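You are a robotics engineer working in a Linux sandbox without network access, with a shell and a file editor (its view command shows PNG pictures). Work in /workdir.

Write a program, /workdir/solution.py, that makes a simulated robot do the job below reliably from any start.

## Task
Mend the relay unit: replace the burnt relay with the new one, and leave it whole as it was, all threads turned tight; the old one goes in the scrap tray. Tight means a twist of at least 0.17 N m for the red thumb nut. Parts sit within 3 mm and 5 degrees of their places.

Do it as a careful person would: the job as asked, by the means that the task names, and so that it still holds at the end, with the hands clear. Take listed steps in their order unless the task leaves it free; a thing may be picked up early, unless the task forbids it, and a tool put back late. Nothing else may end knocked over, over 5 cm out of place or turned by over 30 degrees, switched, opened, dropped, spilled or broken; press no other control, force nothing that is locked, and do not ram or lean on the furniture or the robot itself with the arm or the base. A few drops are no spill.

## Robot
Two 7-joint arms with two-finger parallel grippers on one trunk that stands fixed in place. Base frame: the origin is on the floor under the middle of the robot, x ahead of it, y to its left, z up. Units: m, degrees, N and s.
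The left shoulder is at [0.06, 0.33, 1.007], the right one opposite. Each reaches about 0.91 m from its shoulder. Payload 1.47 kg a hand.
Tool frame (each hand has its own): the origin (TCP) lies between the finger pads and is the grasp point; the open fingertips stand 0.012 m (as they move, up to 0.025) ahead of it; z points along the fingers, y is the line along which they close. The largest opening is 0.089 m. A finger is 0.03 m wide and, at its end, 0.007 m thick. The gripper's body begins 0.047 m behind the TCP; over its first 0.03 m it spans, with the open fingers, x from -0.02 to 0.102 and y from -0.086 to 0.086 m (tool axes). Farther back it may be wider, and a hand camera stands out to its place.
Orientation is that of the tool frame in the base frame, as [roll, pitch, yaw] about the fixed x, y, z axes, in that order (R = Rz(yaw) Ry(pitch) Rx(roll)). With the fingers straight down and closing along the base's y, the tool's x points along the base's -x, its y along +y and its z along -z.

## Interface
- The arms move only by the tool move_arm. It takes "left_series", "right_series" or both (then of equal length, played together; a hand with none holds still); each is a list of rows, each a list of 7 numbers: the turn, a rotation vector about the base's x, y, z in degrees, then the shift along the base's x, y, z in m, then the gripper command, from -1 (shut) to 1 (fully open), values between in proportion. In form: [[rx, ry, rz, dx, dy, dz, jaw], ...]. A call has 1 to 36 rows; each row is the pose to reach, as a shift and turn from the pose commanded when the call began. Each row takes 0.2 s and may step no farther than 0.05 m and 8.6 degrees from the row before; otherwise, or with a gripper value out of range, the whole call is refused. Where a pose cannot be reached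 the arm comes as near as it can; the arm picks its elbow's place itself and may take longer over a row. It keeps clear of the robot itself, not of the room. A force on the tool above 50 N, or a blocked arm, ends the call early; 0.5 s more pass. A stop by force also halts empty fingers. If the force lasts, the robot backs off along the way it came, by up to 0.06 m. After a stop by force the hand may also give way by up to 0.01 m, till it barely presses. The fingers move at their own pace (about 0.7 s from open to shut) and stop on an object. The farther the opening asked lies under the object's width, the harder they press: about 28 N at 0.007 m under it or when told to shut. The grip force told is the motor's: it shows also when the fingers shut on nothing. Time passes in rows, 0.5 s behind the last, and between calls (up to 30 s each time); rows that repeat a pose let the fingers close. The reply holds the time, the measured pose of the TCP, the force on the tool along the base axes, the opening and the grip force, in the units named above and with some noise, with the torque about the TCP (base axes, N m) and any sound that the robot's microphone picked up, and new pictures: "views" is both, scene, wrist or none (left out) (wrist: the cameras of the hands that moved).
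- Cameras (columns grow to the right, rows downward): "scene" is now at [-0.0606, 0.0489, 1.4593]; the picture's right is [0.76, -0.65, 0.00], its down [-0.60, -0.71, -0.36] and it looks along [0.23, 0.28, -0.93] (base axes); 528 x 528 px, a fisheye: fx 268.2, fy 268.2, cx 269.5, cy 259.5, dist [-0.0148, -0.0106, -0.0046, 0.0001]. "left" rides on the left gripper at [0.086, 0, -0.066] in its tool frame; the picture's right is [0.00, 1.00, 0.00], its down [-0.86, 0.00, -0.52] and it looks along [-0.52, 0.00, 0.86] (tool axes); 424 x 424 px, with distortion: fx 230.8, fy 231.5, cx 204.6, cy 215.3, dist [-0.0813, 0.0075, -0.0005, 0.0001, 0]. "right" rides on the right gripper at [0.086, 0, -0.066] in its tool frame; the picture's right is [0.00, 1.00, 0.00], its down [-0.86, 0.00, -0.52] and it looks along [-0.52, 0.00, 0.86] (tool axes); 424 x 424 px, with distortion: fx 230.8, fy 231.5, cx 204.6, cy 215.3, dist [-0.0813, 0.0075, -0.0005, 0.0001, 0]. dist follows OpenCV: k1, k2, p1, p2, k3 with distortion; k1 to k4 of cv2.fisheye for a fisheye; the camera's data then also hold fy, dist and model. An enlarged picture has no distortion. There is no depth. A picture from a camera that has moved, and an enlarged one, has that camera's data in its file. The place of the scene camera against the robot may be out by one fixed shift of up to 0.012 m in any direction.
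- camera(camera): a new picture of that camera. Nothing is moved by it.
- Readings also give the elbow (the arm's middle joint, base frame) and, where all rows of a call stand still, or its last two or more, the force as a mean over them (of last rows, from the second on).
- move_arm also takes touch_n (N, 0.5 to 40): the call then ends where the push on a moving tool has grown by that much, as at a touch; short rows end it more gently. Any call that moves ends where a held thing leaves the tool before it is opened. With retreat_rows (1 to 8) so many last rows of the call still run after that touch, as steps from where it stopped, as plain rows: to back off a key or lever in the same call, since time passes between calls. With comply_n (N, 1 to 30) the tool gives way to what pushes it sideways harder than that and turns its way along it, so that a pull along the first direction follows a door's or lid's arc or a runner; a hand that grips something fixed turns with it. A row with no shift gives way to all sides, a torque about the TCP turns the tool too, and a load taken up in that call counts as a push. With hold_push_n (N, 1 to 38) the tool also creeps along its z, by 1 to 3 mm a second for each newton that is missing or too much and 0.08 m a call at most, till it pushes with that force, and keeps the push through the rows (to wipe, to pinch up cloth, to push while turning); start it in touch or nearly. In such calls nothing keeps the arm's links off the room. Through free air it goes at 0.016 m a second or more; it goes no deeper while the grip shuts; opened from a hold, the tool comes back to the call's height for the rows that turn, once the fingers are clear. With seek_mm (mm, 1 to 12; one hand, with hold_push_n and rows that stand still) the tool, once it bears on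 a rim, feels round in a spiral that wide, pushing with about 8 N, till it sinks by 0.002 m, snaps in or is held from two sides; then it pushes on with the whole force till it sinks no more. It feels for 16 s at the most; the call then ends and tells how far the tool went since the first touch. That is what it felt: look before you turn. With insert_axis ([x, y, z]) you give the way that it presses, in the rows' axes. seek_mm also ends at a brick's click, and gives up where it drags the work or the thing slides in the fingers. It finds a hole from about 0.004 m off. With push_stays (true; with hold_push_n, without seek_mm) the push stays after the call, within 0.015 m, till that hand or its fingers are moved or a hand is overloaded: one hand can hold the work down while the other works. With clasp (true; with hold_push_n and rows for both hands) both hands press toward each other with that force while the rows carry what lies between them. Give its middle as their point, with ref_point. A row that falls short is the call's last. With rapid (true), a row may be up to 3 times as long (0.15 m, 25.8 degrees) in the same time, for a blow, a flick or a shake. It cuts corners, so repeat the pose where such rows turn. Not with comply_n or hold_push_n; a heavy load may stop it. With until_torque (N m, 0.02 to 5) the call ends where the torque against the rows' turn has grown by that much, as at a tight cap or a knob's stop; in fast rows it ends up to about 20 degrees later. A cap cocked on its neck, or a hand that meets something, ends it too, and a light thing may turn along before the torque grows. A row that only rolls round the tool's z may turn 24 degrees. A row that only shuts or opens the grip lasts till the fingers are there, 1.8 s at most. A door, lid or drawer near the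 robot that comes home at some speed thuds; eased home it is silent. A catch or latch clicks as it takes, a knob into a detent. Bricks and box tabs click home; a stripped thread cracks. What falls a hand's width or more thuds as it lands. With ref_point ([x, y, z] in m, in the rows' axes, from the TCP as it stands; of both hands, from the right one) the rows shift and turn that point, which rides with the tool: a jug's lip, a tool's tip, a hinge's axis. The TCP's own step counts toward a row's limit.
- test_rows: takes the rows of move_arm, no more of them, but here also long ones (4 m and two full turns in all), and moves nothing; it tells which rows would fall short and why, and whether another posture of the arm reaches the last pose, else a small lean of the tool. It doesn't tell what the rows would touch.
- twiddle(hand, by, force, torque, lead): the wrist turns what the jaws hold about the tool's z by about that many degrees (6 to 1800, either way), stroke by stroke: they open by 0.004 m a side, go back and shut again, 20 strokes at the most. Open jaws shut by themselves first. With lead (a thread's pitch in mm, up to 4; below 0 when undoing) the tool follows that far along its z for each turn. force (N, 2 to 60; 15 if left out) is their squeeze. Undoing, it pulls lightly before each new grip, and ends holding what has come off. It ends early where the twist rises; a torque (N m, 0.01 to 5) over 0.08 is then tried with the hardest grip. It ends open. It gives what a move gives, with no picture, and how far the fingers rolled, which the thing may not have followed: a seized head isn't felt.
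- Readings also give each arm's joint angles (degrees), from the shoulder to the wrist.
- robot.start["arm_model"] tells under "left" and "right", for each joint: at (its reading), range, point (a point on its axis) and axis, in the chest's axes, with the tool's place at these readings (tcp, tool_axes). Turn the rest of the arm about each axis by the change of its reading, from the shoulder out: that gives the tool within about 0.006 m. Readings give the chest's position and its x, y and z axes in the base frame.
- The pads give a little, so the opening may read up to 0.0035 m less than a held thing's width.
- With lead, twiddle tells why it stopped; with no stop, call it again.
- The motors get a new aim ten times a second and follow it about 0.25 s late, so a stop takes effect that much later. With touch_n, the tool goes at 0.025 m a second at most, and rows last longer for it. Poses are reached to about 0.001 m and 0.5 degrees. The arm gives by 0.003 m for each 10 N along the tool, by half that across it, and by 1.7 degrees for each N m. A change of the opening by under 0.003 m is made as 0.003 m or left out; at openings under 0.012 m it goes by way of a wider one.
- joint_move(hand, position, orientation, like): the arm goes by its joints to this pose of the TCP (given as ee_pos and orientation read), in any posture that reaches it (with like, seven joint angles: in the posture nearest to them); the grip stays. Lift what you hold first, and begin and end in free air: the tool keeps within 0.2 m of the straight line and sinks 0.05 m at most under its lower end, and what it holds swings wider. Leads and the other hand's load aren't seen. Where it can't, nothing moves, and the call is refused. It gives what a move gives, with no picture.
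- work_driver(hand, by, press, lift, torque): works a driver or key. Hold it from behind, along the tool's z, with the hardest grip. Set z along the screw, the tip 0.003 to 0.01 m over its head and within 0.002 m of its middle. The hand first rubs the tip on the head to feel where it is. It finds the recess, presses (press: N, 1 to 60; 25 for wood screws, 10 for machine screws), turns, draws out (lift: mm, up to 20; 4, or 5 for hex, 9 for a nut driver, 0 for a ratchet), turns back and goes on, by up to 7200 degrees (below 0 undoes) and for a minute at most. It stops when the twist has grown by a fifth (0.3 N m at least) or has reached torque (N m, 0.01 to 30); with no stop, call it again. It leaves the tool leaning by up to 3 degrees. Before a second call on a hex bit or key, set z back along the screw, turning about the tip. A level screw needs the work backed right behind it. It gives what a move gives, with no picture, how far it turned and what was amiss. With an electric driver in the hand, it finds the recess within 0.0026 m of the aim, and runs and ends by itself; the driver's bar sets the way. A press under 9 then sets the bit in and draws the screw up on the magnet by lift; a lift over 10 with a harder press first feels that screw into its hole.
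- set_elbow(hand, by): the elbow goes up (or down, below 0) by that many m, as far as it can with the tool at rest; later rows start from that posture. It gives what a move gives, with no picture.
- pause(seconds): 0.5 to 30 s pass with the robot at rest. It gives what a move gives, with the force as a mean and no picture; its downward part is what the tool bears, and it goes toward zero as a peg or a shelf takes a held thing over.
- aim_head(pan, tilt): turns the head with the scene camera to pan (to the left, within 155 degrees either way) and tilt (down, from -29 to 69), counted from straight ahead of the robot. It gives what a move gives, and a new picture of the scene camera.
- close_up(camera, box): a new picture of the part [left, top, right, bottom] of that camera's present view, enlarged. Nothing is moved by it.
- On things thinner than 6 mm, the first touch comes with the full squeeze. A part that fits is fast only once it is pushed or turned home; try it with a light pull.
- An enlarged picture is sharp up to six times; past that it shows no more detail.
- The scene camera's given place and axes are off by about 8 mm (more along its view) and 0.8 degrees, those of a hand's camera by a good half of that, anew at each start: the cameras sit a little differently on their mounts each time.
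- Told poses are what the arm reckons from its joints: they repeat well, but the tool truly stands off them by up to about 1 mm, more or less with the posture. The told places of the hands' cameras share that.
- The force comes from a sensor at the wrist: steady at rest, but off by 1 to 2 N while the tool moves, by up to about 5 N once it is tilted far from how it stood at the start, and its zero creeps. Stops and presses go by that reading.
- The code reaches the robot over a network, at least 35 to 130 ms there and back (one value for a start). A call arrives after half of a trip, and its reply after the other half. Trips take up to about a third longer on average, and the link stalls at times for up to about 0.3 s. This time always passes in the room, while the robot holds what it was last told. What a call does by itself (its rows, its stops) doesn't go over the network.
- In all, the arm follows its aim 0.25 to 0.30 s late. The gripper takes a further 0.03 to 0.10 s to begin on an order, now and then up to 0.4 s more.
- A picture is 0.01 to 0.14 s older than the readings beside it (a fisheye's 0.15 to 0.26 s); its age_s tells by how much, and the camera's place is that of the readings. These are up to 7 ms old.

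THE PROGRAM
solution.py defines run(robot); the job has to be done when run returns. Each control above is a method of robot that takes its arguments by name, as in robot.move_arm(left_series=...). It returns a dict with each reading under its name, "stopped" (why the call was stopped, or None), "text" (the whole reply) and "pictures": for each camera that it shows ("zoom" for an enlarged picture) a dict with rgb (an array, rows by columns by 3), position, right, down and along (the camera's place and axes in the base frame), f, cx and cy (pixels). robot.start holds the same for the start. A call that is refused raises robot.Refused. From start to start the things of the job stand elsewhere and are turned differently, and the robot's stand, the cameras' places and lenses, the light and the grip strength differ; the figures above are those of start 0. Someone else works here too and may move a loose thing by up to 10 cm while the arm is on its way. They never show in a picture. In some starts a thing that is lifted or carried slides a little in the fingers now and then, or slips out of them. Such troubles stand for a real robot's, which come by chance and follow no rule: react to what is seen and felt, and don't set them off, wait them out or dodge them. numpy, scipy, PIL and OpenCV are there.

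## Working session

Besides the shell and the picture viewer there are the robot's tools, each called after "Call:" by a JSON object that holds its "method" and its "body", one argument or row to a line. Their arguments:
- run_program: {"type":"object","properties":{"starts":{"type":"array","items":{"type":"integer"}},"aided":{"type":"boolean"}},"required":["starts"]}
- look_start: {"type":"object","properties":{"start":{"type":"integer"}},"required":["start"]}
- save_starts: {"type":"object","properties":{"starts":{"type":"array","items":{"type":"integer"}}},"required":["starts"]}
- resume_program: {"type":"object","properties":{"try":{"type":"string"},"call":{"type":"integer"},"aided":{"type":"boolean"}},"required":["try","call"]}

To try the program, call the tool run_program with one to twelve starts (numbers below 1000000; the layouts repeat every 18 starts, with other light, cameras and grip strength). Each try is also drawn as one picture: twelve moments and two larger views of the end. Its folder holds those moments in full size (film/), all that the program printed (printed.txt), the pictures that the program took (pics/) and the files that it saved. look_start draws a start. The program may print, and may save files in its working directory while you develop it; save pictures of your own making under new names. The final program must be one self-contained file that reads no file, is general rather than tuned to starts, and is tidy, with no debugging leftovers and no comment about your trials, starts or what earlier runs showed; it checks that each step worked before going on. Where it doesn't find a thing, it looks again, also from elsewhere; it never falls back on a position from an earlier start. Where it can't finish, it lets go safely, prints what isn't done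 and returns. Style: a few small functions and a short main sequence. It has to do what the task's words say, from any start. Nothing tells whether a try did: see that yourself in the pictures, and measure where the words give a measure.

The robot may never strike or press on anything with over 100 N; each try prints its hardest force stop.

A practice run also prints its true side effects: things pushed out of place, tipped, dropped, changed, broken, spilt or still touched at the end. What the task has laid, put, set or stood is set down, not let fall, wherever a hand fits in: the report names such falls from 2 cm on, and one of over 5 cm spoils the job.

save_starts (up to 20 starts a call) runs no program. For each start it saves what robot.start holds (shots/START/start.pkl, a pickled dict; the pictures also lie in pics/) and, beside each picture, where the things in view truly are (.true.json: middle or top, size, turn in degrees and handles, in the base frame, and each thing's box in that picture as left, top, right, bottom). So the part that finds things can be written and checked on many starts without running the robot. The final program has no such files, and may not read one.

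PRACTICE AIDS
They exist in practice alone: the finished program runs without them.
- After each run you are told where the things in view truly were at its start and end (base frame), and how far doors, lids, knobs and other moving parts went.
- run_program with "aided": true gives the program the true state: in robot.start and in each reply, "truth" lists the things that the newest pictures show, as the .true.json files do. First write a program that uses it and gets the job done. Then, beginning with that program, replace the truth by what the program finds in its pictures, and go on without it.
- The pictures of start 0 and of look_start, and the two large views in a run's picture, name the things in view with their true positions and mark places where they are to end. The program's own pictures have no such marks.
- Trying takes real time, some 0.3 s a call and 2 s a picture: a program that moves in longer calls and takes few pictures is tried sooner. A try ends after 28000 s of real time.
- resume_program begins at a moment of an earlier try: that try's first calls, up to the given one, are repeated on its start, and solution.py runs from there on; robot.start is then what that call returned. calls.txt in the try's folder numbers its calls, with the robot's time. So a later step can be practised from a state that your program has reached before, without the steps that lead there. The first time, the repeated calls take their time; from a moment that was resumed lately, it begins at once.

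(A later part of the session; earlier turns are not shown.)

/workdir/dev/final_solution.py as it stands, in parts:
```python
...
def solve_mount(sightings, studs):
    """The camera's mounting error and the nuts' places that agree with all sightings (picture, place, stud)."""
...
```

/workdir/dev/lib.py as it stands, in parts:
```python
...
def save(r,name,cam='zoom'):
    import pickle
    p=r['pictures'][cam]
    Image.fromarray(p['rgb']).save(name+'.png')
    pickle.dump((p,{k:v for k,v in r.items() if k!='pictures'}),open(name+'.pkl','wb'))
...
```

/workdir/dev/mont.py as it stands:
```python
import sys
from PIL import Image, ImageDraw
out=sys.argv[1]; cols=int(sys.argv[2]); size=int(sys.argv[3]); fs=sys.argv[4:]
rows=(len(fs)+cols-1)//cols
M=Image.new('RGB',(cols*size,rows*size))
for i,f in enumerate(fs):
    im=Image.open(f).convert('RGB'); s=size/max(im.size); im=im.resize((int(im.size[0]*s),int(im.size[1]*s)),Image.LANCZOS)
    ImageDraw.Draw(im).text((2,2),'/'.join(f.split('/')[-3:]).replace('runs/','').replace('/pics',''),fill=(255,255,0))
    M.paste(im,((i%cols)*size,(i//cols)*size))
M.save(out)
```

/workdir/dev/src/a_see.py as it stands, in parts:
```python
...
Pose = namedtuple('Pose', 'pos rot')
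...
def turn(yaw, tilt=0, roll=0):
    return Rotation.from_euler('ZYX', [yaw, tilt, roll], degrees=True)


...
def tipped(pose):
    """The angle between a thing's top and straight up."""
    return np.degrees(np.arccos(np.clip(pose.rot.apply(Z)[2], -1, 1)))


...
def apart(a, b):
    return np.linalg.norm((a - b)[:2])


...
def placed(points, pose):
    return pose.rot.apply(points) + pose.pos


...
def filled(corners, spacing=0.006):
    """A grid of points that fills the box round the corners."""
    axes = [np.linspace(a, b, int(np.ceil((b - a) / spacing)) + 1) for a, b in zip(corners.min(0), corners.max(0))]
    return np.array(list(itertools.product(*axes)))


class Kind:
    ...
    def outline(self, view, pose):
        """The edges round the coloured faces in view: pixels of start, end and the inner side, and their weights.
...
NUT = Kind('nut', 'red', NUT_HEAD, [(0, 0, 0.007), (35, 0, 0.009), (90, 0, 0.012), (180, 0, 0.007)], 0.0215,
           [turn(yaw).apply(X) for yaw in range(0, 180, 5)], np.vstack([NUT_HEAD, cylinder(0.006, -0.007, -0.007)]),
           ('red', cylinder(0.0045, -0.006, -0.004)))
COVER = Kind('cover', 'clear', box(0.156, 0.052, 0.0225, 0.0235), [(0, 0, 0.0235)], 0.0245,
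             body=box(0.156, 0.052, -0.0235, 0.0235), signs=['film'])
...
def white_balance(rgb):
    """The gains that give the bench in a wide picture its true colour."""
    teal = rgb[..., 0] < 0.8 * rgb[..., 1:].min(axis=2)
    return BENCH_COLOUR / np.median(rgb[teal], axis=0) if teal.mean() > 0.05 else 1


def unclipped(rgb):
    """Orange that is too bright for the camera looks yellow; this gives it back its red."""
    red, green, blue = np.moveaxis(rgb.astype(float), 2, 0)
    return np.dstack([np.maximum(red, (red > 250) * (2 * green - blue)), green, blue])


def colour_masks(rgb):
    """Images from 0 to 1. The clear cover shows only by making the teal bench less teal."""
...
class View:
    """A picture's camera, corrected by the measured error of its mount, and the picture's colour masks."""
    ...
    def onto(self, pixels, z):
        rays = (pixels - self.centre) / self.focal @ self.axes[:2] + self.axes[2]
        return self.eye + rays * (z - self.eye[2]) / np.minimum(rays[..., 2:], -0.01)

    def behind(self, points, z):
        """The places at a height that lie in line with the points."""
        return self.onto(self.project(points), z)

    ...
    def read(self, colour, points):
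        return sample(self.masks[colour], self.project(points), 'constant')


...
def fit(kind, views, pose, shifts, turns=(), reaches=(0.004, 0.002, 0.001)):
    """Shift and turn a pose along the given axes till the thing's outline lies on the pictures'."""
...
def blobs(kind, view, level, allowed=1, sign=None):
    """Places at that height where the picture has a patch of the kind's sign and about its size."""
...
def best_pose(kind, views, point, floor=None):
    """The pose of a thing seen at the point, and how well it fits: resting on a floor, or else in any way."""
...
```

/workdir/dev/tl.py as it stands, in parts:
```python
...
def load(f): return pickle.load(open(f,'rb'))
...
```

Call:
{"method": "run_program", "body": {
  "starts": [900,901,902,903,904,905,906,907,908,909,910,911]
}}

```text
start 900: the program ran to its end; ended at 1401 s after 446 calls; force stops 0; side effects: none; picture: runs/027_start900/film.png
truly, at the start (base frame, m): clear relay cover middle [0.6, 0.15, 0.783], turned -90.0 degrees; relay middle [0.6, 0.192, 0.782], turned -90.0 degrees; relay middle [0.448, 0.162, 0.754], turned 144.0 degrees; relay middle [0.6, 0.108, 0.782], turned -90.0 degrees; red thumb nut middle [0.6, 0.217, 0.814], turned -90.0 degrees; red thumb nut middle [0.6, 0.083, 0.814], turned -90.0 degrees; burnt relay middle [0.6, 0.15, 0.782], turned -90.0 degrees; switcher scrap top [0.502, 0.334, 0.744], turned -55.0 degrees; scrap tray middle [0.502, 0.334, 0.751], turned -55.0 degrees; wing nut middle [0.702, -0.27, 0.784], turned -90.0 degrees
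truly, at the end (base frame, m): clear relay cover middle [0.6, 0.15, 0.783], turned -90.0 degrees; relay middle [0.6, 0.192, 0.782], turned -90.0 degrees; relay middle [0.6, 0.15, 0.782], turned -90.0 degrees; relay middle [0.6, 0.108, 0.782], turned -90.0 degrees; red thumb nut middle [0.6, 0.217, 0.814], turned -74.0 degrees; red thumb nut middle [0.6, 0.083, 0.814], turned -72.0 degrees; burnt relay middle [0.502, 0.335, 0.762], turned -90.0 degrees; switcher scrap top [0.502, 0.334, 0.744], turned -55.0 degrees; scrap tray middle [0.502, 0.334, 0.751], turned -55.0 degrees; parts scale tare button middle [0.664, -0.535, 0.779], slid to -0.0 (shut 0.0, open 0.002); relay unit leaflet middle [0.871, 0.153, 0.873], turned -74.0 degrees
truly, parts that move: top left desk drawer slides from 0 (shut) to 330 (open) mm: 0 at the start, 0 to 0 on the way, 0 at the end; parts scale tare button slides from 0 (shut) to 2 (open) mm: -0 at the start, -0 to -0 on the way, -0 at the end
The relay unit is mended.

start 901: the program ran to its end; ended at 1423 s after 447 calls; force stops 0; side effects: none; picture: runs/027_start901/film.png
truly, at the start (base frame, m): clear relay cover middle [0.6, 0.15, 0.783], turned -90.0 degrees; relay middle [0.6, 0.192, 0.782], turned -90.0 degrees; relay middle [0.634, -0.051, 0.754], turned -36.0 degrees; relay middle [0.6, 0.108, 0.782], turned -90.0 degrees; red thumb nut middle [0.6, 0.217, 0.814], turned -90.0 degrees; red thumb nut middle [0.6, 0.083, 0.814], turned -90.0 degrees; burnt relay middle [0.6, 0.15, 0.782], turned -90.0 degrees; switcher scrap top [0.65, 0.395, 0.744], turned -93.0 degrees
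truly, at the end (base frame, m): clear relay cover middle [0.6, 0.15, 0.783], turned -90.0 degrees; relay middle [0.6, 0.192, 0.782], turned -90.0 degrees; relay middle [0.6, 0.15, 0.782], turned -90.0 degrees; relay middle [0.6, 0.108, 0.782], turned -90.0 degrees; red thumb nut middle [0.6, 0.217, 0.814], turned -53.0 degrees; red thumb nut middle [0.6, 0.083, 0.814], turned -90.0 degrees; burnt relay middle [0.652, 0.395, 0.762], turned -90.0 degrees; switcher scrap top [0.65, 0.395, 0.744], turned -93.0 degrees; scrap tray middle [0.65, 0.395, 0.751], turned -93.0 degrees; relay unit leaflet middle [0.86, 0.245, 0.873], turned -102.0 degrees; parts scale tare button middle [0.664, -0.535, 0.779], slid to -0.0 (shut 0.0, open 0.002)
truly, parts that move: parts scale tare button slides from 0 (shut) to 2 (open) mm: -0 at the start, -0 to -0 on the way, -0 at the end; top left desk drawer slides from 0 (shut) to 330 (open) mm: 0 at the start, 0 to 0 on the way, 0 at the end
The relay unit is mended.

start 902: the program ran to its end; ended at 1403 s after 449 calls; force stops 0; side effects: none; picture: runs/027_start902/film.png
truly, at the start (base frame, m): clear relay cover middle [0.6, 0.1, 0.783], turned -90.0 degrees; relay middle [0.6, 0.142, 0.782], turned -90.0 degrees; relay middle [0.425, -0.01, 0.754], turned 84.0 degrees; relay middle [0.6, 0.058, 0.782], turned -90.0 degrees; red thumb nut middle [0.6, 0.167, 0.814], turned -90.0 degrees; red thumb nut middle [0.6, 0.033, 0.814], turned -90.0 degrees; burnt relay middle [0.6, 0.1, 0.782], turned -90.0 degrees; switcher scrap top [0.527, 0.306, 0.744], turned -68.0 degrees; scrap tray middle [0.527, 0.306, 0.751], turned -68.0 degrees; steel parts dish middle [0.72, -0.32, 0.781], turned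 -90.0 degrees
truly, at the end (base frame, m): clear relay cover middle [0.6, 0.1, 0.783], turned -90.0 degrees; relay middle [0.6, 0.142, 0.782], turned -90.0 degrees; relay middle [0.6, 0.1, 0.782], turned -90.0 degrees; relay middle [0.6, 0.058, 0.782], turned -90.0 degrees; red thumb nut middle [0.6, 0.167, 0.814], turned -75.0 degrees; red thumb nut middle [0.6, 0.033, 0.814], turned -82.0 degrees; burnt relay middle [0.529, 0.307, 0.762], turned -90.0 degrees; switcher scrap top [0.527, 0.306, 0.744], turned -68.0 degrees; scrap tray middle [0.527, 0.306, 0.751], turned -68.0 degrees; parts scale tare button middle [0.664, -0.585, 0.779], slid to -0.0 (shut 0.0, open 0.002)
truly, parts that move: top left desk drawer slides from 0 (shut) to 330 (open) mm: 0 at the start, 0 to 0 on the way, 0 at the end; parts scale tare button slides from 0 (shut) to 2 (open) mm: -0 at the start, -0 to -0 on the way, -0 at the end
The relay unit is mended.

start 903: the program ran to its end; ended at 1440 s after 451 calls; force stops 0; side effects: none; picture: runs/027_start903/film.png
truly, at the start (base frame, m): clear relay cover middle [0.6, 0.15, 0.783], turned -90.0 degrees; relay middle [0.6, 0.192, 0.782], turned -90.0 degrees; relay middle [0.472, 0.165, 0.754], turned 90.0 degrees; relay middle [0.6, 0.108, 0.782], turned -90.0 degrees; red thumb nut middle [0.6, 0.217, 0.814], turned -90.0 degrees; red thumb nut middle [0.6, 0.083, 0.814], turned -90.0 degrees; burnt relay middle [0.6, 0.15, 0.782], turned -90.0 degrees; switcher scrap top [0.541, 0.373, 0.744], turned -72.0 degrees; scrap tray middle [0.541, 0.373, 0.751], turned -72.0 degrees
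truly, at the end (base frame, m): clear relay cover middle [0.6, 0.149, 0.783], turned -90.0 degrees; relay middle [0.6, 0.192, 0.782], turned -90.0 degrees; relay middle [0.6, 0.15, 0.782], turned -91.0 degrees; relay middle [0.6, 0.108, 0.782], turned -90.0 degrees; red thumb nut middle [0.6, 0.217, 0.814], turned -49.0 degrees; red thumb nut middle [0.6, 0.083, 0.814], turned -84.0 degrees; burnt relay middle [0.543, 0.373, 0.762], turned -90.0 degrees; switcher scrap top [0.541, 0.373, 0.744], turned -72.0 degrees; scrap tray middle [0.541, 0.373, 0.751], turned -72.0 degrees; parts scale tare button middle [0.664, -0.535, 0.779], slid to -0.0 (shut 0.0, open 0.002); relay unit leaflet middle [0.817, 0.138, 0.873], turned -80.0 degrees
truly, parts that move: parts scale tare button slides from 0 (shut) to 2 (open) mm: -0 at the start, -0 to -0 on the way, -0 at the end; top left desk drawer slides from 0 (shut) to 330 (open) mm: 0 at the start, 0 to 0 on the way, 0 at the end
The relay unit is mended.

start 904: the program ran to its end; ended at 1420 s after 454 calls; force stops 0; side effects: none; picture: runs/027_start904/film.png
truly, at the start (base frame, m): clear relay cover middle [0.65, 0.1, 0.783], turned -90.0 degrees; relay middle [0.65, 0.142, 0.782], turned -90.0 degrees; relay middle [0.719, -0.038, 0.754], turned 109.0 degrees; relay middle [0.65, 0.058, 0.782], turned -90.0 degrees; red thumb nut middle [0.65, 0.167, 0.814], turned -90.0 degrees; red thumb nut middle [0.65, 0.033, 0.814], turned -90.0 degrees; burnt relay middle [0.65, 0.1, 0.782], turned -90.0 degrees; switcher scrap top [0.677, 0.296, 0.744], turned -123.0 degrees
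truly, at the end (base frame, m): clear relay cover middle [0.65, 0.099, 0.783], turned -90.0 degrees; relay middle [0.65, 0.142, 0.782], turned -90.0 degrees; relay middle [0.65, 0.1, 0.782], turned -90.0 degrees; relay middle [0.65, 0.058, 0.782], turned -90.0 degrees; red thumb nut middle [0.65, 0.167, 0.814], turned -54.0 degrees; red thumb nut middle [0.65, 0.033, 0.814], turned -90.0 degrees; burnt relay middle [0.677, 0.296, 0.762], turned -90.0 degrees; switcher scrap top [0.677, 0.296, 0.744], turned -123.0 degrees; scrap tray middle [0.677, 0.296, 0.751], turned -123.0 degrees
The relay unit is mended.

start 905: the program ran to its end; ended at 1416 s after 631 calls; force stops 0; side effects: none; picture: runs/027_start905/film.png
truly, at the start (base frame, m): clear relay cover middle [0.55, 0.1, 0.783], turned -90.0 degrees; relay middle [0.55, 0.142, 0.782], turned -90.0 degrees; relay middle [0.533, -0.056, 0.754], turned 43.0 degrees; relay middle [0.55, 0.058, 0.782], turned -90.0 degrees; red thumb nut middle [0.55, 0.167, 0.814], turned -90.0 degrees; red thumb nut middle [0.55, 0.033, 0.814], turned -90.0 degrees; burnt relay middle [0.55, 0.1, 0.782], turned -90.0 degrees; switcher scrap top [0.39, 0.091, 0.744], turned -15.0 degrees; scrap tray middle [0.39, 0.091, 0.751], turned -15.0 degrees; wing nut middle [0.652, -0.32, 0.784], turned -90.0 degrees
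truly, at the end (base frame, m): clear relay cover middle [0.429, 0.177, 0.776], turned -74.0 degrees; relay middle [0.55, 0.142, 0.782], turned -90.0 degrees; relay middle [0.55, 0.1, 0.782], turned -90.0 degrees; relay middle [0.55, 0.058, 0.782], turned -90.0 degrees; red thumb nut middle [0.489, 0.221, 0.747], turned -42.0 degrees; red thumb nut middle [0.53, -0.039, 0.747], turned -63.0 degrees; burnt relay middle [0.393, 0.091, 0.762], turned -90.0 degrees; switcher scrap top [0.39, 0.091, 0.744], turned -15.0 degrees; relay unit leaflet middle [0.788, 0.179, 0.873], turned -84.0 degrees; parts scale tare button middle [0.614, -0.585, 0.779], slid to -0.0 (shut 0.0, open 0.002); scrap tray middle [0.39, 0.091, 0.751], turned -15.0 degrees; wing nut middle [0.652, -0.32, 0.784], turned -90.0 degrees; steel parts dish middle [0.67, -0.32, 0.781], turned -90.0 degrees; nut middle [0.69, -0.34, 0.778], turned -50.0 degrees; parts scale middle [0.7, -0.53, 0.769], turned -90.0 degrees; nut middle [0.688, -0.3, 0.778], turned -80.0 degrees
truly, parts that move: parts scale tare button slides from 0 (shut) to 2 (open) mm: -0 at the start, -0 to -0 on the way, -0 at the end; top left desk drawer slides from 0 (shut) to 330 (open) mm: 0 at the start, 0 to 0 on the way, 0 at the end
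the cover is no longer where it was; looking again
the cover slipped out of the fingers; looking again
the cover is not to be seen; looking again
the cover is not to be seen; looking again
the cover is not to be seen; looking again
the cover is not to be seen; looking again
the cover is not to be seen; looking again
the cover is not to be seen; looking again
the cover is not to be seen; looking again
the cover is not to be seen; looking again
the cover is not to be seen; looking again
the cover is not to be seen; looking again
Not done: put the cover on; tighten the left nut; tighten the right nut; see that the burnt relay is still in the tray

start 906: the program ran to its end; ended at 1412 s after 455 calls; force stops 0; side effects: none; picture: runs/027_start906/film.png
truly, at the start (base frame, m): clear relay cover middle [0.6, 0.1, 0.783], turned -90.0 degrees; relay middle [0.6, 0.142, 0.782], turned -90.0 degrees; relay middle [0.518, 0.058, 0.754], turned 141.0 degrees; relay middle [0.6, 0.058, 0.782], turned -90.0 degrees; red thumb nut middle [0.6, 0.167, 0.814], turned -90.0 degrees; red thumb nut middle [0.6, 0.033, 0.814], turned -90.0 degrees; burnt relay middle [0.6, 0.1, 0.782], turned -90.0 degrees; switcher scrap top [0.621, 0.341, 0.744], turned -111.0 degrees; scrap tray middle [0.621, 0.341, 0.751], turned -111.0 degrees
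truly, at the end (base frame, m): clear relay cover middle [0.6, 0.1, 0.783], turned -90.0 degrees; relay middle [0.6, 0.142, 0.782], turned -90.0 degrees; relay middle [0.6, 0.1, 0.782], turned -89.0 degrees; relay middle [0.6, 0.058, 0.782], turned -90.0 degrees; red thumb nut middle [0.6, 0.167, 0.814], turned -54.0 degrees; red thumb nut middle [0.6, 0.033, 0.814], turned -90.0 degrees; burnt relay middle [0.623, 0.341, 0.762], turned -90.0 degrees; switcher scrap top [0.621, 0.341, 0.744], turned -111.0 degrees; scrap tray middle [0.621, 0.341, 0.751], turned -111.0 degrees; parts scale tare button middle [0.664, -0.585, 0.779], slid to -0.0 (shut 0.0, open 0.002)
truly, parts that move: parts scale tare button slides from 0 (shut) to 2 (open) mm: -0 at the start, -0 to -0 on the way, -0 at the end
The relay unit is mended.

start 907: the program ran to its end; ended at 1446 s after 467 calls; force stops 0; side effects: none; picture: runs/027_start907/film.png
truly, at the start (base frame, m): clear relay cover middle [0.7, 0.1, 0.783], turned -90.0 degrees; relay middle [0.7, 0.142, 0.782], turned -90.0 degrees; relay middle [0.606, 0.005, 0.754], turned 118.0 degrees; relay middle [0.7, 0.058, 0.782], turned -90.0 degrees; red thumb nut middle [0.7, 0.167, 0.814], turned -90.0 degrees; red thumb nut middle [0.7, 0.033, 0.814], turned -90.0 degrees; burnt relay middle [0.7, 0.1, 0.782], turned -90.0 degrees; switcher scrap top [0.637, 0.284, 0.744], turned 76.0 degrees; scrap tray middle [0.637, 0.284, 0.751], turned 76.0 degrees
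truly, at the end (base frame, m): clear relay cover middle [0.7, 0.1, 0.783], turned -90.0 degrees; relay middle [0.7, 0.142, 0.782], turned -90.0 degrees; relay middle [0.7, 0.1, 0.782], turned -90.0 degrees; relay middle [0.7, 0.058, 0.782], turned -90.0 degrees; red thumb nut middle [0.7, 0.167, 0.814], turned -84.0 degrees; red thumb nut middle [0.7, 0.033, 0.814], turned -84.0 degrees; burnt relay middle [0.64, 0.285, 0.762], turned -90.0 degrees; switcher scrap top [0.637, 0.284, 0.744], turned 76.0 degrees; scrap tray middle [0.637, 0.284, 0.751], turned 76.0 degrees
truly, parts that move: top left desk drawer slides from 0 (shut) to 330 (open) mm: 0 at the start, 0 to 0 on the way, 0 at the end
The relay unit is mended.

start 908: the program ran to its end; ended at 1431 s after 456 calls; force stops 0; side effects: none; picture: runs/027_start908/film.png
truly, at the start (base frame, m): clear relay cover middle [0.6, 0.1, 0.783], turned -90.0 degrees; relay middle [0.6, 0.142, 0.782], turned -90.0 degrees; relay middle [0.754, -0.109, 0.754], turned -71.0 degrees; relay middle [0.6, 0.058, 0.782], turned -90.0 degrees; red thumb nut middle [0.6, 0.167, 0.814], turned -90.0 degrees; red thumb nut middle [0.6, 0.033, 0.814], turned -90.0 degrees; burnt relay middle [0.6, 0.1, 0.782], turned -90.0 degrees; switcher scrap top [0.578, 0.278, 0.744], turned -115.0 degrees; scrap tray middle [0.578, 0.278, 0.751], turned -115.0 degrees
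truly, at the end (base frame, m): clear relay cover middle [0.6, 0.099, 0.783], turned -90.0 degrees; relay middle [0.6, 0.142, 0.782], turned -90.0 degrees; relay middle [0.6, 0.1, 0.782], turned -90.0 degrees; relay middle [0.6, 0.058, 0.782], turned -90.0 degrees; red thumb nut middle [0.6, 0.167, 0.814], turned -62.0 degrees; red thumb nut middle [0.6, 0.033, 0.814], turned -91.0 degrees; burnt relay middle [0.577, 0.278, 0.762], turned -90.0 degrees; switcher scrap top [0.578, 0.278, 0.744], turned -115.0 degrees; scrap tray middle [0.578, 0.278, 0.751], turned -115.0 degrees; relay unit leaflet middle [0.835, 0.23, 0.873], turned -85.0 degrees; parts scale tare button middle [0.664, -0.585, 0.779], slid to -0.0 (shut 0.0, open 0.002)
truly, parts that move: parts scale tare button slides from 0 (shut) to 2 (open) mm: -0 at the start, -0 to -0 on the way, -0 at the end; feet drawer slides from 0 (shut) to 125 (open) mm: 0 at the start, 0 to 0 on the way, 0 at the end; nuts drawer slides from 0 (shut) to 125 (open) mm: 0 at the start, 0 to 0 on the way, 0 at the end; wing nuts drawer slides from 0 (shut) to 125 (open) mm: 0 at the start, 0 to 0 on the way, 0 at the end; washers drawer slides from 0 (shut) to 125 (open) mm: 0 at the start, 0 to 0 on the way, 0 at the end
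The relay unit is mended.

start 909: the program ran to its end; ended at 1457 s after 479 calls; force stops 0; side effects: none; picture: runs/027_start909/film.png
truly, at the start (base frame, m): clear relay cover middle [0.65, 0.1, 0.783], turned -90.0 degrees; relay middle [0.65, 0.142, 0.782], turned -90.0 degrees; relay middle [0.696, -0.028, 0.754], turned -169.0 degrees; relay middle [0.65, 0.058, 0.782], turned -90.0 degrees; red thumb nut middle [0.65, 0.167, 0.814], turned -90.0 degrees; red thumb nut middle [0.65, 0.033, 0.814], turned -90.0 degrees; burnt relay middle [0.65, 0.1, 0.782], turned -90.0 degrees; switcher scrap top [0.658, 0.286, 0.744], turned -165.0 degrees; scrap tray middle [0.658, 0.286, 0.751], turned -165.0 degrees
truly, at the end (base frame, m): clear relay cover middle [0.65, 0.1, 0.783], turned -90.0 degrees; relay middle [0.65, 0.142, 0.782], turned -90.0 degrees; relay middle [0.65, 0.1, 0.782], turned -90.0 degrees; relay middle [0.65, 0.058, 0.782], turned -90.0 degrees; red thumb nut middle [0.65, 0.167, 0.814], turned -70.0 degrees; red thumb nut middle [0.65, 0.033, 0.814], turned -93.0 degrees; burnt relay middle [0.659, 0.287, 0.762], turned -90.0 degrees; switcher scrap top [0.658, 0.286, 0.744], turned -165.0 degrees; scrap tray middle [0.658, 0.286, 0.751], turned -165.0 degrees
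truly, parts that move: top left desk drawer slides from 0 (shut) to 330 (open) mm: 0 at the start, 0 to 0 on the way, 0 at the end
the new relay slipped out of the fingers; looking again
The relay unit is mended.

start 910: the program ran to its end; ended at 1450 s after 449 calls; force stops 0; side effects: none; picture: runs/027_start910/film.png
truly, at the start (base frame, m): clear relay cover middle [0.55, 0.1, 0.783], turned -90.0 degrees; relay middle [0.55, 0.142, 0.782], turned -90.0 degrees; relay middle [0.467, -0.082, 0.754], turned 146.0 degrees; relay middle [0.55, 0.058, 0.782], turned -90.0 degrees; red thumb nut middle [0.55, 0.167, 0.814], turned -90.0 degrees; red thumb nut middle [0.55, 0.033, 0.814], turned -90.0 degrees; burnt relay middle [0.55, 0.1, 0.782], turned -90.0 degrees; switcher scrap top [0.519, 0.304, 0.744], turned -1.0 degrees; scrap tray middle [0.519, 0.304, 0.751], turned -1.0 degrees; relay unit leaflet middle [0.747, 0.115, 0.873], turned -107.0 degrees
truly, at the end (base frame, m): clear relay cover middle [0.55, 0.1, 0.783], turned -90.0 degrees; relay middle [0.55, 0.142, 0.782], turned -90.0 degrees; relay middle [0.55, 0.1, 0.782], turned -90.0 degrees; relay middle [0.55, 0.058, 0.782], turned -90.0 degrees; red thumb nut middle [0.55, 0.167, 0.814], turned -50.0 degrees; red thumb nut middle [0.55, 0.033, 0.814], turned -73.0 degrees; burnt relay middle [0.521, 0.305, 0.762], turned -90.0 degrees; switcher scrap top [0.519, 0.304, 0.744], turned -1.0 degrees; scrap tray middle [0.519, 0.304, 0.751], turned -1.0 degrees; relay unit leaflet middle [0.747, 0.115, 0.873], turned -107.0 degrees; parts scale tare button middle [0.614, -0.585, 0.779], slid to -0.0 (shut 0.0, open 0.002); wing nut middle [0.652, -0.32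, 0.784], turned -90.0 degrees; steel parts dish middle [0.67, -0.32, 0.781], turned -90.0 degrees; nut middle [0.69, -0.34, 0.778], turned -50.0 degrees; parts scale middle [0.7, -0.53, 0.769], turned -90.0 degrees
truly, parts that move: parts scale tare button slides from 0 (shut) to 2 (open) mm: -0 at the start, -0 to -0 on the way, -0 at the end; top left desk drawer slides from 0 (shut) to 330 (open) mm: 0 at the start, 0 to 0 on the way, 0 at the end
The relay unit is mended.

start 911: the program ran to its end; ended at 1413 s after 450 calls; force stops 0; side effects: none; picture: runs/027_start911/film.png
truly, at the start (base frame, m): clear relay cover middle [0.65, 0.2, 0.783], turned -90.0 degrees; relay middle [0.65, 0.242, 0.782], turned -90.0 degrees; relay middle [0.739, 0.189, 0.754], turned -160.0 degrees; relay middle [0.65, 0.158, 0.782], turned -90.0 degrees; red thumb nut middle [0.65, 0.267, 0.814], turned -90.0 degrees; red thumb nut middle [0.65, 0.133, 0.814], turned -90.0 degrees; burnt relay middle [0.65, 0.2, 0.782], turned -90.0 degrees; switcher scrap top [0.608, 0.428, 0.744], turned -87.0 degrees; scrap tray middle [0.608, 0.428, 0.751], turned -87.0 degrees
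truly, at the end (base frame, m): clear relay cover middle [0.65, 0.2, 0.783], turned -90.0 degrees; relay middle [0.65, 0.242, 0.782], turned -90.0 degrees; relay middle [0.65, 0.2, 0.782], turned -90.0 degrees; relay middle [0.65, 0.158, 0.782], turned -90.0 degrees; red thumb nut middle [0.65, 0.267, 0.814], turned -57.0 degrees; red thumb nut middle [0.65, 0.133, 0.814], turned -77.0 degrees; burnt relay middle [0.609, 0.429, 0.762], turned -90.0 degrees; switcher scrap top [0.608, 0.428, 0.744], turned -87.0 degrees; scrap tray middle [0.608, 0.428, 0.751], turned -87.0 degrees; parts scale tare button middle [0.714, -0.485, 0.779], slid to -0.0 (shut 0.0, open 0.002)
truly, parts that move: parts scale tare button slides from 0 (shut) to 2 (open) mm: -0 at the start, -0 to -0 on the way, -0 at the end
The relay unit is mended.
```

```bash
cd /workdir; d=runs/027_start905; grep -c close_up $d/calls.txt; python3 - <<'EOF'
import glob
d='runs/027_start905'
calls=[l.split() for l in open(d+'/calls.txt')]
cu=[(c[0],c[1]) for c in calls if c[3]=='close_up']
pics=sorted(glob.glob(d+'/pics/*_zoom.png'))
print(len(cu),len(pics))
print(' '.join(f"{i}:{c[0]}/{c[1]}/{p.split('/')[-1][:3]}" for i,(c,p) in enumerate(zip(cu,pics)) if 48<i<80))
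EOF
f=$(ls $d/pics/*_zoom.png | sed -n 55,72p); python3 dev/mont.py dev/m.png 6 260 $f
```

```text
165
165 165
49:229/742.3/266 50:231/745.1/268 51:255/816.3/294 52:259/822.7/298 53:261/824.7/300 54:263/827.8/302 55:265/829.8/304 56:267/832.2/306 57:276/851.7/316 58:280/858.2/320 59:282/860.2/322 60:284/863.1/324 61:286/865.2/326 62:288/867.8/328 63:302/896.4/343 64:306/903.0/347 65:308/905.1/349 66:311/909.7/352 67:315/915.2/356 68:317/917.2/358 69:320/921.4/361 70:324/926.6/365 71:326/928.6/367 72:333/945.6/375 73:337/952.0/379 74:339/954.1/381 75:342/958.6/384 76:346/964.1/388 77:348/966.1/390 78:350/969.4/392 79:352/971.5/394
```

View /workdir/dev/m.png

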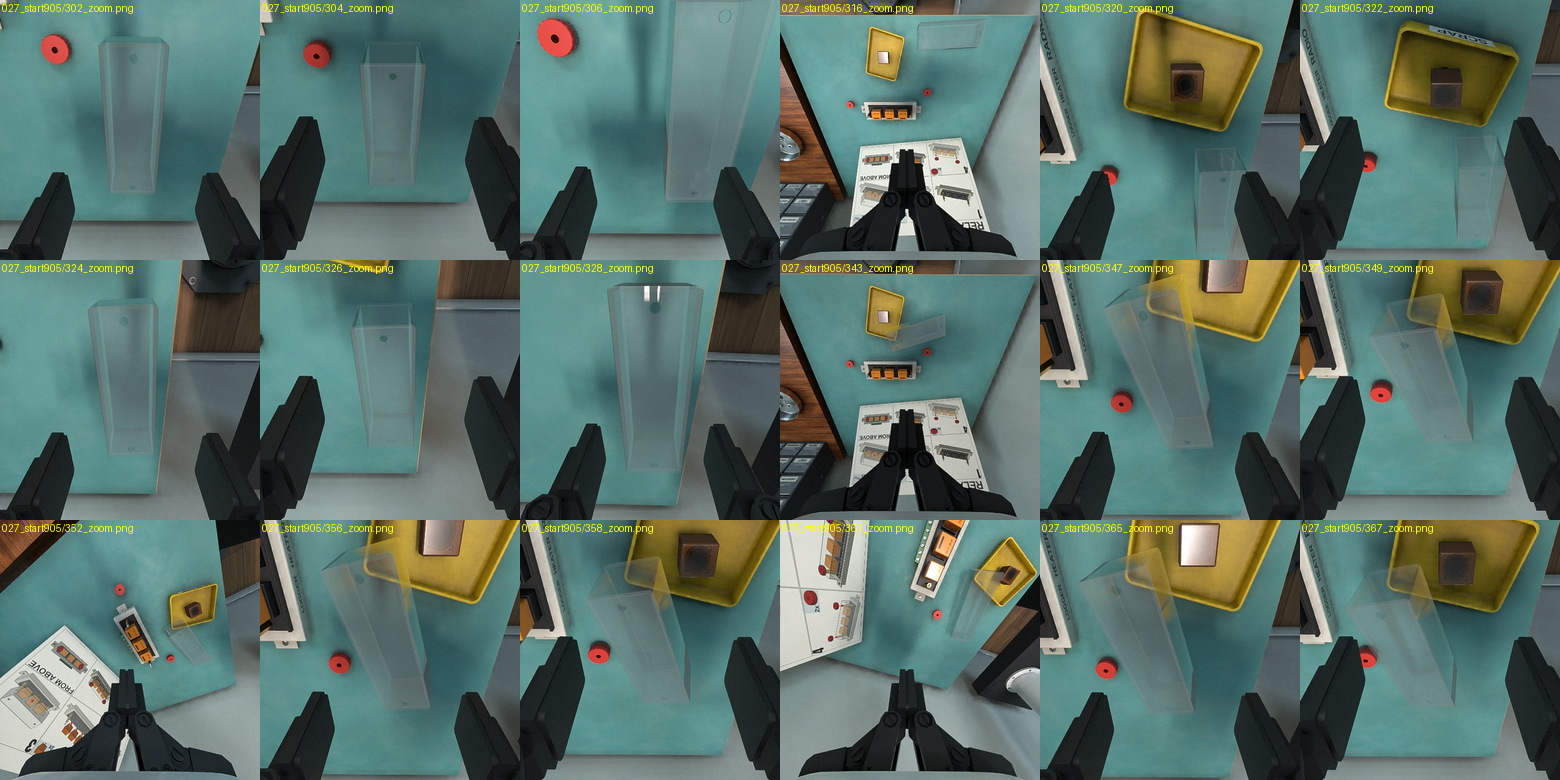

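```bash
cd /workdir; cat dev/rb.sh dev/resume.py; cat runs/027_start905/pics/347_zoom.json; echo; cat dev/t_cov.py | head -40; sed -n 70,110p dev/wrap.py
```

```text
#!/bin/bash
# rb.sh dir call first last
cd /workdir; cat dev/src/*.py dev/wrap.py dev/resume.py | sed -e "s/^    robot.aim_head.*//" -e "s/int(robot.start\['pictures'\]\['left'\]\['rgb'\].sum())/1/" > solution.py; echo "_RESUME = ('$1', $2, $3); _LAST = $4; _DROPS = ${5:-dict()}" >> solution.py; python3 -m py_compile solution.py

# ---- resume harness: _RESUME = (run dir, call, first step)
import re as _re, glob as _glob
def _run(robot):
    d, call, first = _RESUME; d = '/workdir/runs/' + d
    now = robot.start
    robot.start = _pickle.load(open(f"/workdir/shots/{d.split('start')[1]}/start.pkl", 'rb'))
    site = Site(robot)
    lines = open(d + '/log.txt').read().split('\n')
    end = max(i for i, l in enumerate(lines) if _re.match(r'\d+ t', l) and int(l.split()[0]) <= call)
    site.left.mount, studs = eval([l for l in lines[:end] if '# solve_mount' in l][-1].split('->')[1])
    site.left.mount = np.array(site.left.mount); site.measure([np.array(s) for s in studs])
    D = _pickle.load(open([f for f in sorted(_glob.glob(d + '/*survey.pkl')) if int(f.split('/')[-1][:4]) <= call][-1], 'rb'))
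    site.left.mount = D['arms']['left']['mount']; site.left.gains = white_balance(D['pic']['rgb'])
    site.remap(View(D['pic'], site.left.mount, colour_masks(site.left.gains * unclipped(D['pic']['rgb']))))
    for arm in (site.left, site.right): arm.note(dict(now, stopped=None)); arm.opening = arm.gap
    site.nut_on = [first <= 3 + i or first > 10 + i for i in (0, 1)]
    if first > 6: site.socket = Pose(site.relays[1].pos, turn(_KEY_YAW)); site.relays = site.relays[::2]
    if 5 <= first <= 9:
        c = [t for t in D['truth'] if 'cover' in t['name']]
        site.cover = Pose(np.array(c[0]['centre']), turn(c[0]['yaw'])) if c and first > 5 else None
    let_go(site)
    for name, *step in STEPS[first:_LAST + 1]:
        print(name, attempt(site, *step))
    attempt(site, withdraw)
_KEY_YAW = 90
{"position": [0.4283, 0.0912, 0.9506], "right": [-1.0, 0.0008, -0.0009], "down": [0.0003, 0.8553, 0.5182], "along": [0.0013, 0.5182, -0.8553], "f": 328.3, "cx": 215.4, "cy": 221.8, "age_s": 0.034}
from t_map import *
import re
for d in sys.argv[1:]:
    L=open(d+'/log.txt').read().split('\n')
    for i,l in enumerate(L):
        if '# bring cover' in l:
            j=max(k for k in range(i) if '# fit cover' in L[k]); b=max(k for k in range(i) if '# best_pose cover' in L[k])
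            n=int(L[j-1].split()[0]); D=load(f'{d}/{n:04d}_pick.pkl'); t=truth(D,'clear relay cover')
            if not t: continue
            t=t[0]
            def P(l):
                m=re.search(r'P\((\[.*?\]),yaw (-?\d+),tip \d+\),([\d.]+)',l); return ((np.array(eval(m[1]))-t['centre'])[:2]*1e3).round(1), round((int(m[2])-t['yaw']+90)%180-90), m[3][:4]
            s=[k for k in range(i,len(L)) if '# seat' in L[k]]
            s=s[0] if s else i
            print(d[5:],t['centre'][:2],'inspect',*P(L[b]),'pick',*P(L[j]),'seeks',sum('seek_mm' in x for x in L[i:s]),L[s].split()[-1], re.findall(r'first touch: (\[.*?\])',' '.join(L[i:s])))
    init = Arm.__init__
    def new_init(self, *a): init(self, *a); _arms.append(self)
    Arm.__init__ = new_init
    def traced(name):
        fn = g[name]
        def w(*a, **k):
            r = fn(*a, **k)
            if name != 'fit' or _sys._getframe(1).f_code.co_name != 'best_pose':
                p.note(name, next((x.name for x in a if isinstance(x, Kind)), ''), '->', _fmt(r))
            return r
        w.__code__ = w.__code__.replace(co_name='play'); g[name] = w
    for name in _TRACED:
        if name in g: traced(name)
    def logged_print(*a):
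        p.note('PRINT', *a); _sys.stdout.write(f't{p._t} ' + ' '.join(str(x) for x in a) + '\n')
    g['print'] = logged_print
    robot.aim_head(pan=12, tilt=50)
    t0 = _time.process_time()
    _run(p)
    logged_print('calls', p._n, 'cpu', round(_time.process_time() - t0), 'elbow y', p._elbow)
_TRACED = ['fit', 'best_pose', 'plan_grasp', 'solve_mount', 'feel_top', 'nut_rise', 'seat', 'bring']
```

```bash
cd /workdir; cat > dev/t_plain.py <<'EOF'
"""Offline helper for runs of the clean program (pics/*.png + json)."""
import glob, json, sys, types, warnings
warnings.simplefilter('ignore')
src = ''.join(open(f).read() for f in sorted(glob.glob('/workdir/dev/src/*.py')))
exec(src)
from PIL import Image
def pic(f):
    j = json.load(open(f[:-4] + '.json')); p = {k: np.array(v) if isinstance(v, list) else v for k, v in j.items()}
    p['rgb'] = np.array(Image.open(f).convert('RGB')); return p
def mk(p, mount, gains): return View(p, mount, colour_masks(gains * unclipped(p['rgb'])))
def mount_of(d, U):
    fs = sorted(glob.glob(d + '/pics/*_zoom.png')); studs = [np.array([U[0], U[1] + s * 0.067, 0.814]) for s in (1, -1)]
    gains = white_balance(pic(fs[1])['rgb']); S = []
    for k, index in enumerate((0, 1, 1, 1, 0, 0, 0)):
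        v = mk(pic(fs[3 + 2 * k]), np.zeros(6), gains); stud = min(blobs(NUT, v, 0.814), key=lambda p: apart(p, studs[index]))
        S.append((v.picture, fit(NUT, [v], Pose(stud, turn(0)), [X, Y, (stud - v.eye) / 0.1])[0].pos, index))
    return solve_mount(S, studs)[0], gains
def show(pose): return f'{np.round(pose.pos, 4)} {np.round(pose.rot.as_euler("ZYX", degrees=True))}'
def draw(views, kind, poses, name='/workdir/dev/m.png'):
    rows = []
    for v in views:
        a = v.picture['rgb'].copy(); b = np.uint8(np.dstack([v.masks[kind.colour]] * 3) * 255).copy()
        for pose, col in zip(poses, ((255, 0, 0), (0, 0, 255), (255, 0, 255))):
            s, e, _, w = kind.outline(v, pose)
            for p, q in zip(s, e):
                for im in (a, b): cv2.line(im, tuple(np.int32(p)), tuple(np.int32(q)), col, 1)
        rows += [cv2.resize(a, (380, 380)), cv2.resize(b, (380, 380))]
    Image.fromarray(np.vstack([np.hstack(rows[i:i + 4]) for i in range(0, len(rows), 4)])).save(name)
EOF
cat > dev/t_x.py <<'EOF'
from t_plain import *
d = '/workdir/runs/027_start905'; mount, gains = mount_of(d, (0.55, 0.1)); print(mount)
point = np.array([0.429, 0.177, 0.7635]); allv = []
for pair in ((347, 349), (356, 358), (365, 367), (324, 326), (302, 304)):
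    views = [mk(pic(f'{d}/pics/{n}_zoom.png'), mount, gains) for n in pair]
    pt = point if pair[0] > 330 else views[0].onto(views[0].centre * 0 + 212, 0.7635)
    seen = [min(blobs(COVER, v, 0.7635), key=lambda p: apart(p, pt)) for v in views]
    flat, s1 = best_pose(COVER, views, seen[0], 0.74)
    height = min(0.74 + np.arange(0.005, 0.11, 0.002), key=lambda z: apart(views[0].behind(seen[0], z), views[1].behind(seen[1], z)))
    free, s2 = best_pose(COVER, views, views[0].behind(seen[0], height))
    print(pair, np.round(seen, 3).tolist(), 'flat', show(flat), round(s1, 2), 'h', round(height, 3), 'free', show(free), round(s2, 2))
    if pair[0] == 347: draw(views, COVER, [flat, free])
EOF
cd dev; python3 t_x.py
```

```text
[ 0.00253833  0.00240487  0.00253964 -0.00145073 -0.00019561  0.00423286]
(347, 349) [[0.438, 0.185, 0.764], [0.44, 0.193, 0.764]] flat [0.4339 0.1826 0.7635] [108.   0.   0.] 0.25 h 0.781 free [0.429  0.1777 0.7753] [106.   6.   9.] 0.38
(356, 358) [[0.439, 0.185, 0.764], [0.441, 0.192, 0.764]] flat [0.4341 0.183  0.7635] [108.   0.   0.] 0.25 h 0.779 free [0.4289 0.178  0.7751] [106.   6.   9.] 0.37
(365, 367) [[0.444, 0.181, 0.764], [0.445, 0.191, 0.764]] flat [0.4349 0.184  0.7635] [109.   0.   0.] 0.21 h 0.787 free [0.4288 0.1781 0.7748] [106.   6.  10.] 0.35
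(324, 326) [[0.348, 0.249, 0.764], [0.348, 0.262, 0.764]] flat [0.3469 0.2599 0.7635] [93.  0.  0.] 0.59 h 0.793 free [0.3473 0.2603 0.763 ] [93. -0. -1.] 0.59
(302, 304) [[0.419, 0.278, 0.764], [0.419, 0.292, 0.764]] flat [0.4193 0.2897 0.7635] [90.  0.  0.] 0.64 h 0.793 free [0.4195 0.29   0.7631] [90. -0. -0.] 0.64
```

View /workdir/dev/m.png

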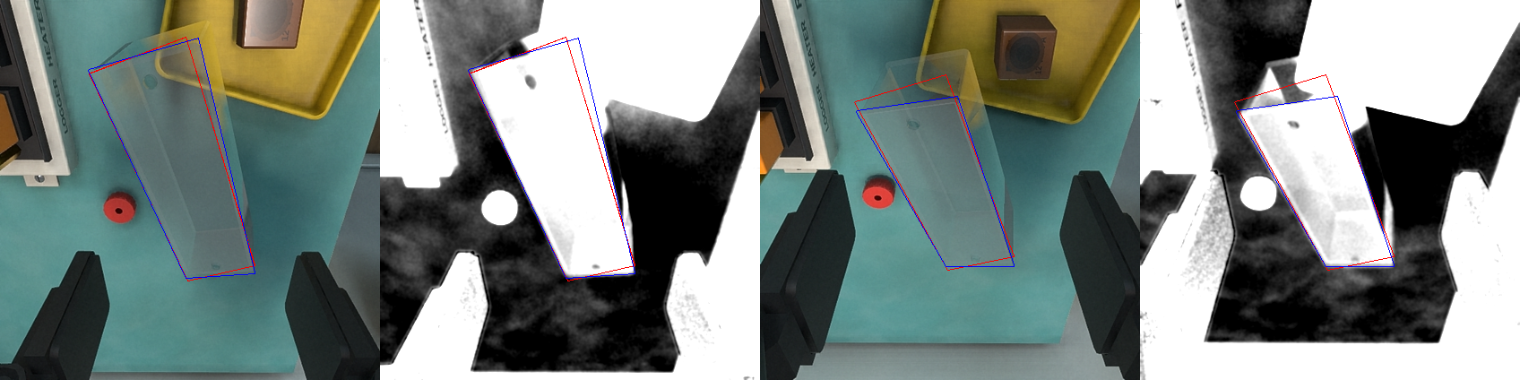

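```bash
cd /workdir; cat > dev/t_x.py <<'EOF'
from t_plain import *
from multiprocessing import Pool
US = [(.6,.15),(.6,.15),(.6,.1),(.6,.15),(.65,.1),(.55,.1),(.6,.1),(.7,.1),(.6,.1),(.65,.1),(.55,.1),(.65,.2),(.65,.1),(.6,.1),(.6,.15),(.65,.2),(.6,.2),(.55,.1)]
def one(d):
    cv2.setNumThreads(1)
    out = []
    try: mount, gains = mount_of(d, US[int(d.split('start')[1]) % 18])
    except Exception as e: return [f'{d} {e}']
    fs = sorted(glob.glob(d + '/pics/*_zoom.png'))[:80 if '905' in d else None]; J = [json.load(open(f[:-4] + '.json')) for f in fs]
    for i in range(len(fs) - 1):
        a, b = J[i], J[i + 1]; dp = np.array(a['position']) - b['position']
        if not (a['f'] < 420 and abs(dp[1] - 0.07) < 0.012 and abs(dp[0]) < 0.02 and abs(a['position'][2] - 0.951) < 0.01): continue
        views = [mk(pic(f), mount, gains) for f in fs[i:i + 2]]
        pt = views[0].onto(np.array([212., 212.]), 0.7635)
        near = [[p for p in blobs(COVER, v, 0.7635) if apart(p, pt) < 0.06] for v in views]
        if not all(near): continue
        seen = [min(n, key=lambda p: apart(p, pt)) for n in near]
        flat, s1 = best_pose(COVER, views, seen[0], 0.74)
        height = min(0.74 + np.arange(0.005, 0.11, 0.002), key=lambda z: apart(views[0].behind(seen[0], z), views[1].behind(seen[1], z)))
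        free, s2 = best_pose(COVER, views, views[0].behind(seen[0], height))
        top = lambda pose, c: np.mean([v.read(c, placed(filled(COVER.corners), pose)).mean() for v in views])
        out.append((round(s1, 2), round(s2, 2), d[-3:], fs[i][-12:-9], f'z {free.pos[2]:.3f} tip {tipped(free):.0f} yellow {top(free, "yellow"):.2f} teal {top(free, "teal"):.2f}'))
    return out
with Pool(4) as p: R = sum(p.map(one, sorted(glob.glob('/workdir/runs/02[017]_*'))), [])
for r in R:
    if isinstance(r, str): print(r)
R = sorted(r for r in R if not isinstance(r, str))
for r in R:
    if r[0] < 0.5 or r[1] > r[0] + 0.03: print(*r)
print(len(R), 'pairs; good ones:', [r[0] for r in R if r[0] >= 0.5])
EOF
cd dev; nproc; time python3 t_x.py | sed 's/np.float64//g'
```

```text
2
0.21 0.35 905 365 z 0.775 tip 11 yellow 0.01 teal 0.04
0.24 0.38 905 379 z 0.776 tip 12 yellow 0.01 teal 0.04
0.25 0.37 905 356 z 0.775 tip 11 yellow 0.01 teal 0.03
0.25 0.38 905 347 z 0.775 tip 11 yellow 0.01 teal 0.04
0.25 0.38 905 392 z 0.775 tip 11 yellow 0.01 teal 0.04
44 pairs; good ones: [(0.52), (0.54), (0.55), (0.55), (0.57), (0.57), (0.57), (0.58), (0.58), (0.58), (0.59), (0.59), (0.59), (0.59), (0.6), (0.6), (0.6), (0.6), (0.6), (0.61), (0.61), (0.61), (0.61), (0.62), (0.62), (0.62), (0.62), (0.62), (0.62), (0.62), (0.62), (0.62), (0.63), (0.63), (0.63), (0.63), (0.63), (0.64), (0.65)]
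real	0m24.032s
user	0m44.462s
sys	0m1.052s
```

```bash
cd /workdir/dev; sed -i "s/        if not all(near): continue/        if all(near): continue\n        near = [n or [pt] for n in near]/" t_x.py; time python3 t_x.py | sed 's/np.float64//g' | sort -k2 -n | tail -22
```

```text
0.17 0.24 115 242 z 0.719 tip 25 yellow 0.70 teal 0.08
0.18 0.24 115 218 z 0.722 tip 34 yellow 0.86 teal 0.07
0.2 0.24 901 239 z 0.739 tip 14 yellow 0.50 teal 0.26
0.05 0.25 723 217 z 0.717 tip 28 yellow 0.86 teal 0.09
0.06 0.25 902 485 z 0.725 tip 23 yellow 0.65 teal 0.09
0.14 0.25 112 240 z 0.723 tip 19 yellow 0.79 teal 0.13
0.2 0.25 109 214 z 0.739 tip 16 yellow 0.58 teal 0.27
0.06 0.26 102 216 z 0.708 tip 47 yellow 0.89 teal 0.06
0.06 0.26 117 245 z 0.717 tip 59 yellow 0.67 teal 0.10
0.07 0.26 904 223 z 0.749 tip 29 yellow 0.85 teal 0.08
0.14 0.26 112 497 z 0.723 tip 17 yellow 0.64 teal 0.12
0.06 0.27 102 240 z 0.716 tip 54 yellow 0.71 teal 0.07
0.09 0.27 910 240 z 0.737 tip 11 yellow 0.50 teal 0.26
0.15 0.27 902 217 z 0.726 tip 20 yellow 0.83 teal 0.09
0.17 0.27 622 237 z 0.744 tip 16 yellow 0.60 teal 0.21
0.2 0.27 901 483 z 0.817 tip 4 yellow 0.33 teal 0.28
0.07 0.28 723 477 z 0.726 tip 15 yellow 0.65 teal 0.11
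0.14 0.29 909 251 z 0.734 tip 10 yellow 0.63 teal 0.26
0.17 0.29 622 262 z 0.709 tip 65 yellow 0.71 teal 0.04
0.14 0.3 909 276 z 0.735 tip 6 yellow 0.49 teal 0.26
0.14 0.3 909 518 z 0.739 tip 1 yellow 0.49 teal 0.28
0.2 0.32 901 215 z 0.754 tip 20 yellow 0.80 teal 0.12
real	0m39.922s
user	1m17.139s
sys	0m0.931s
```

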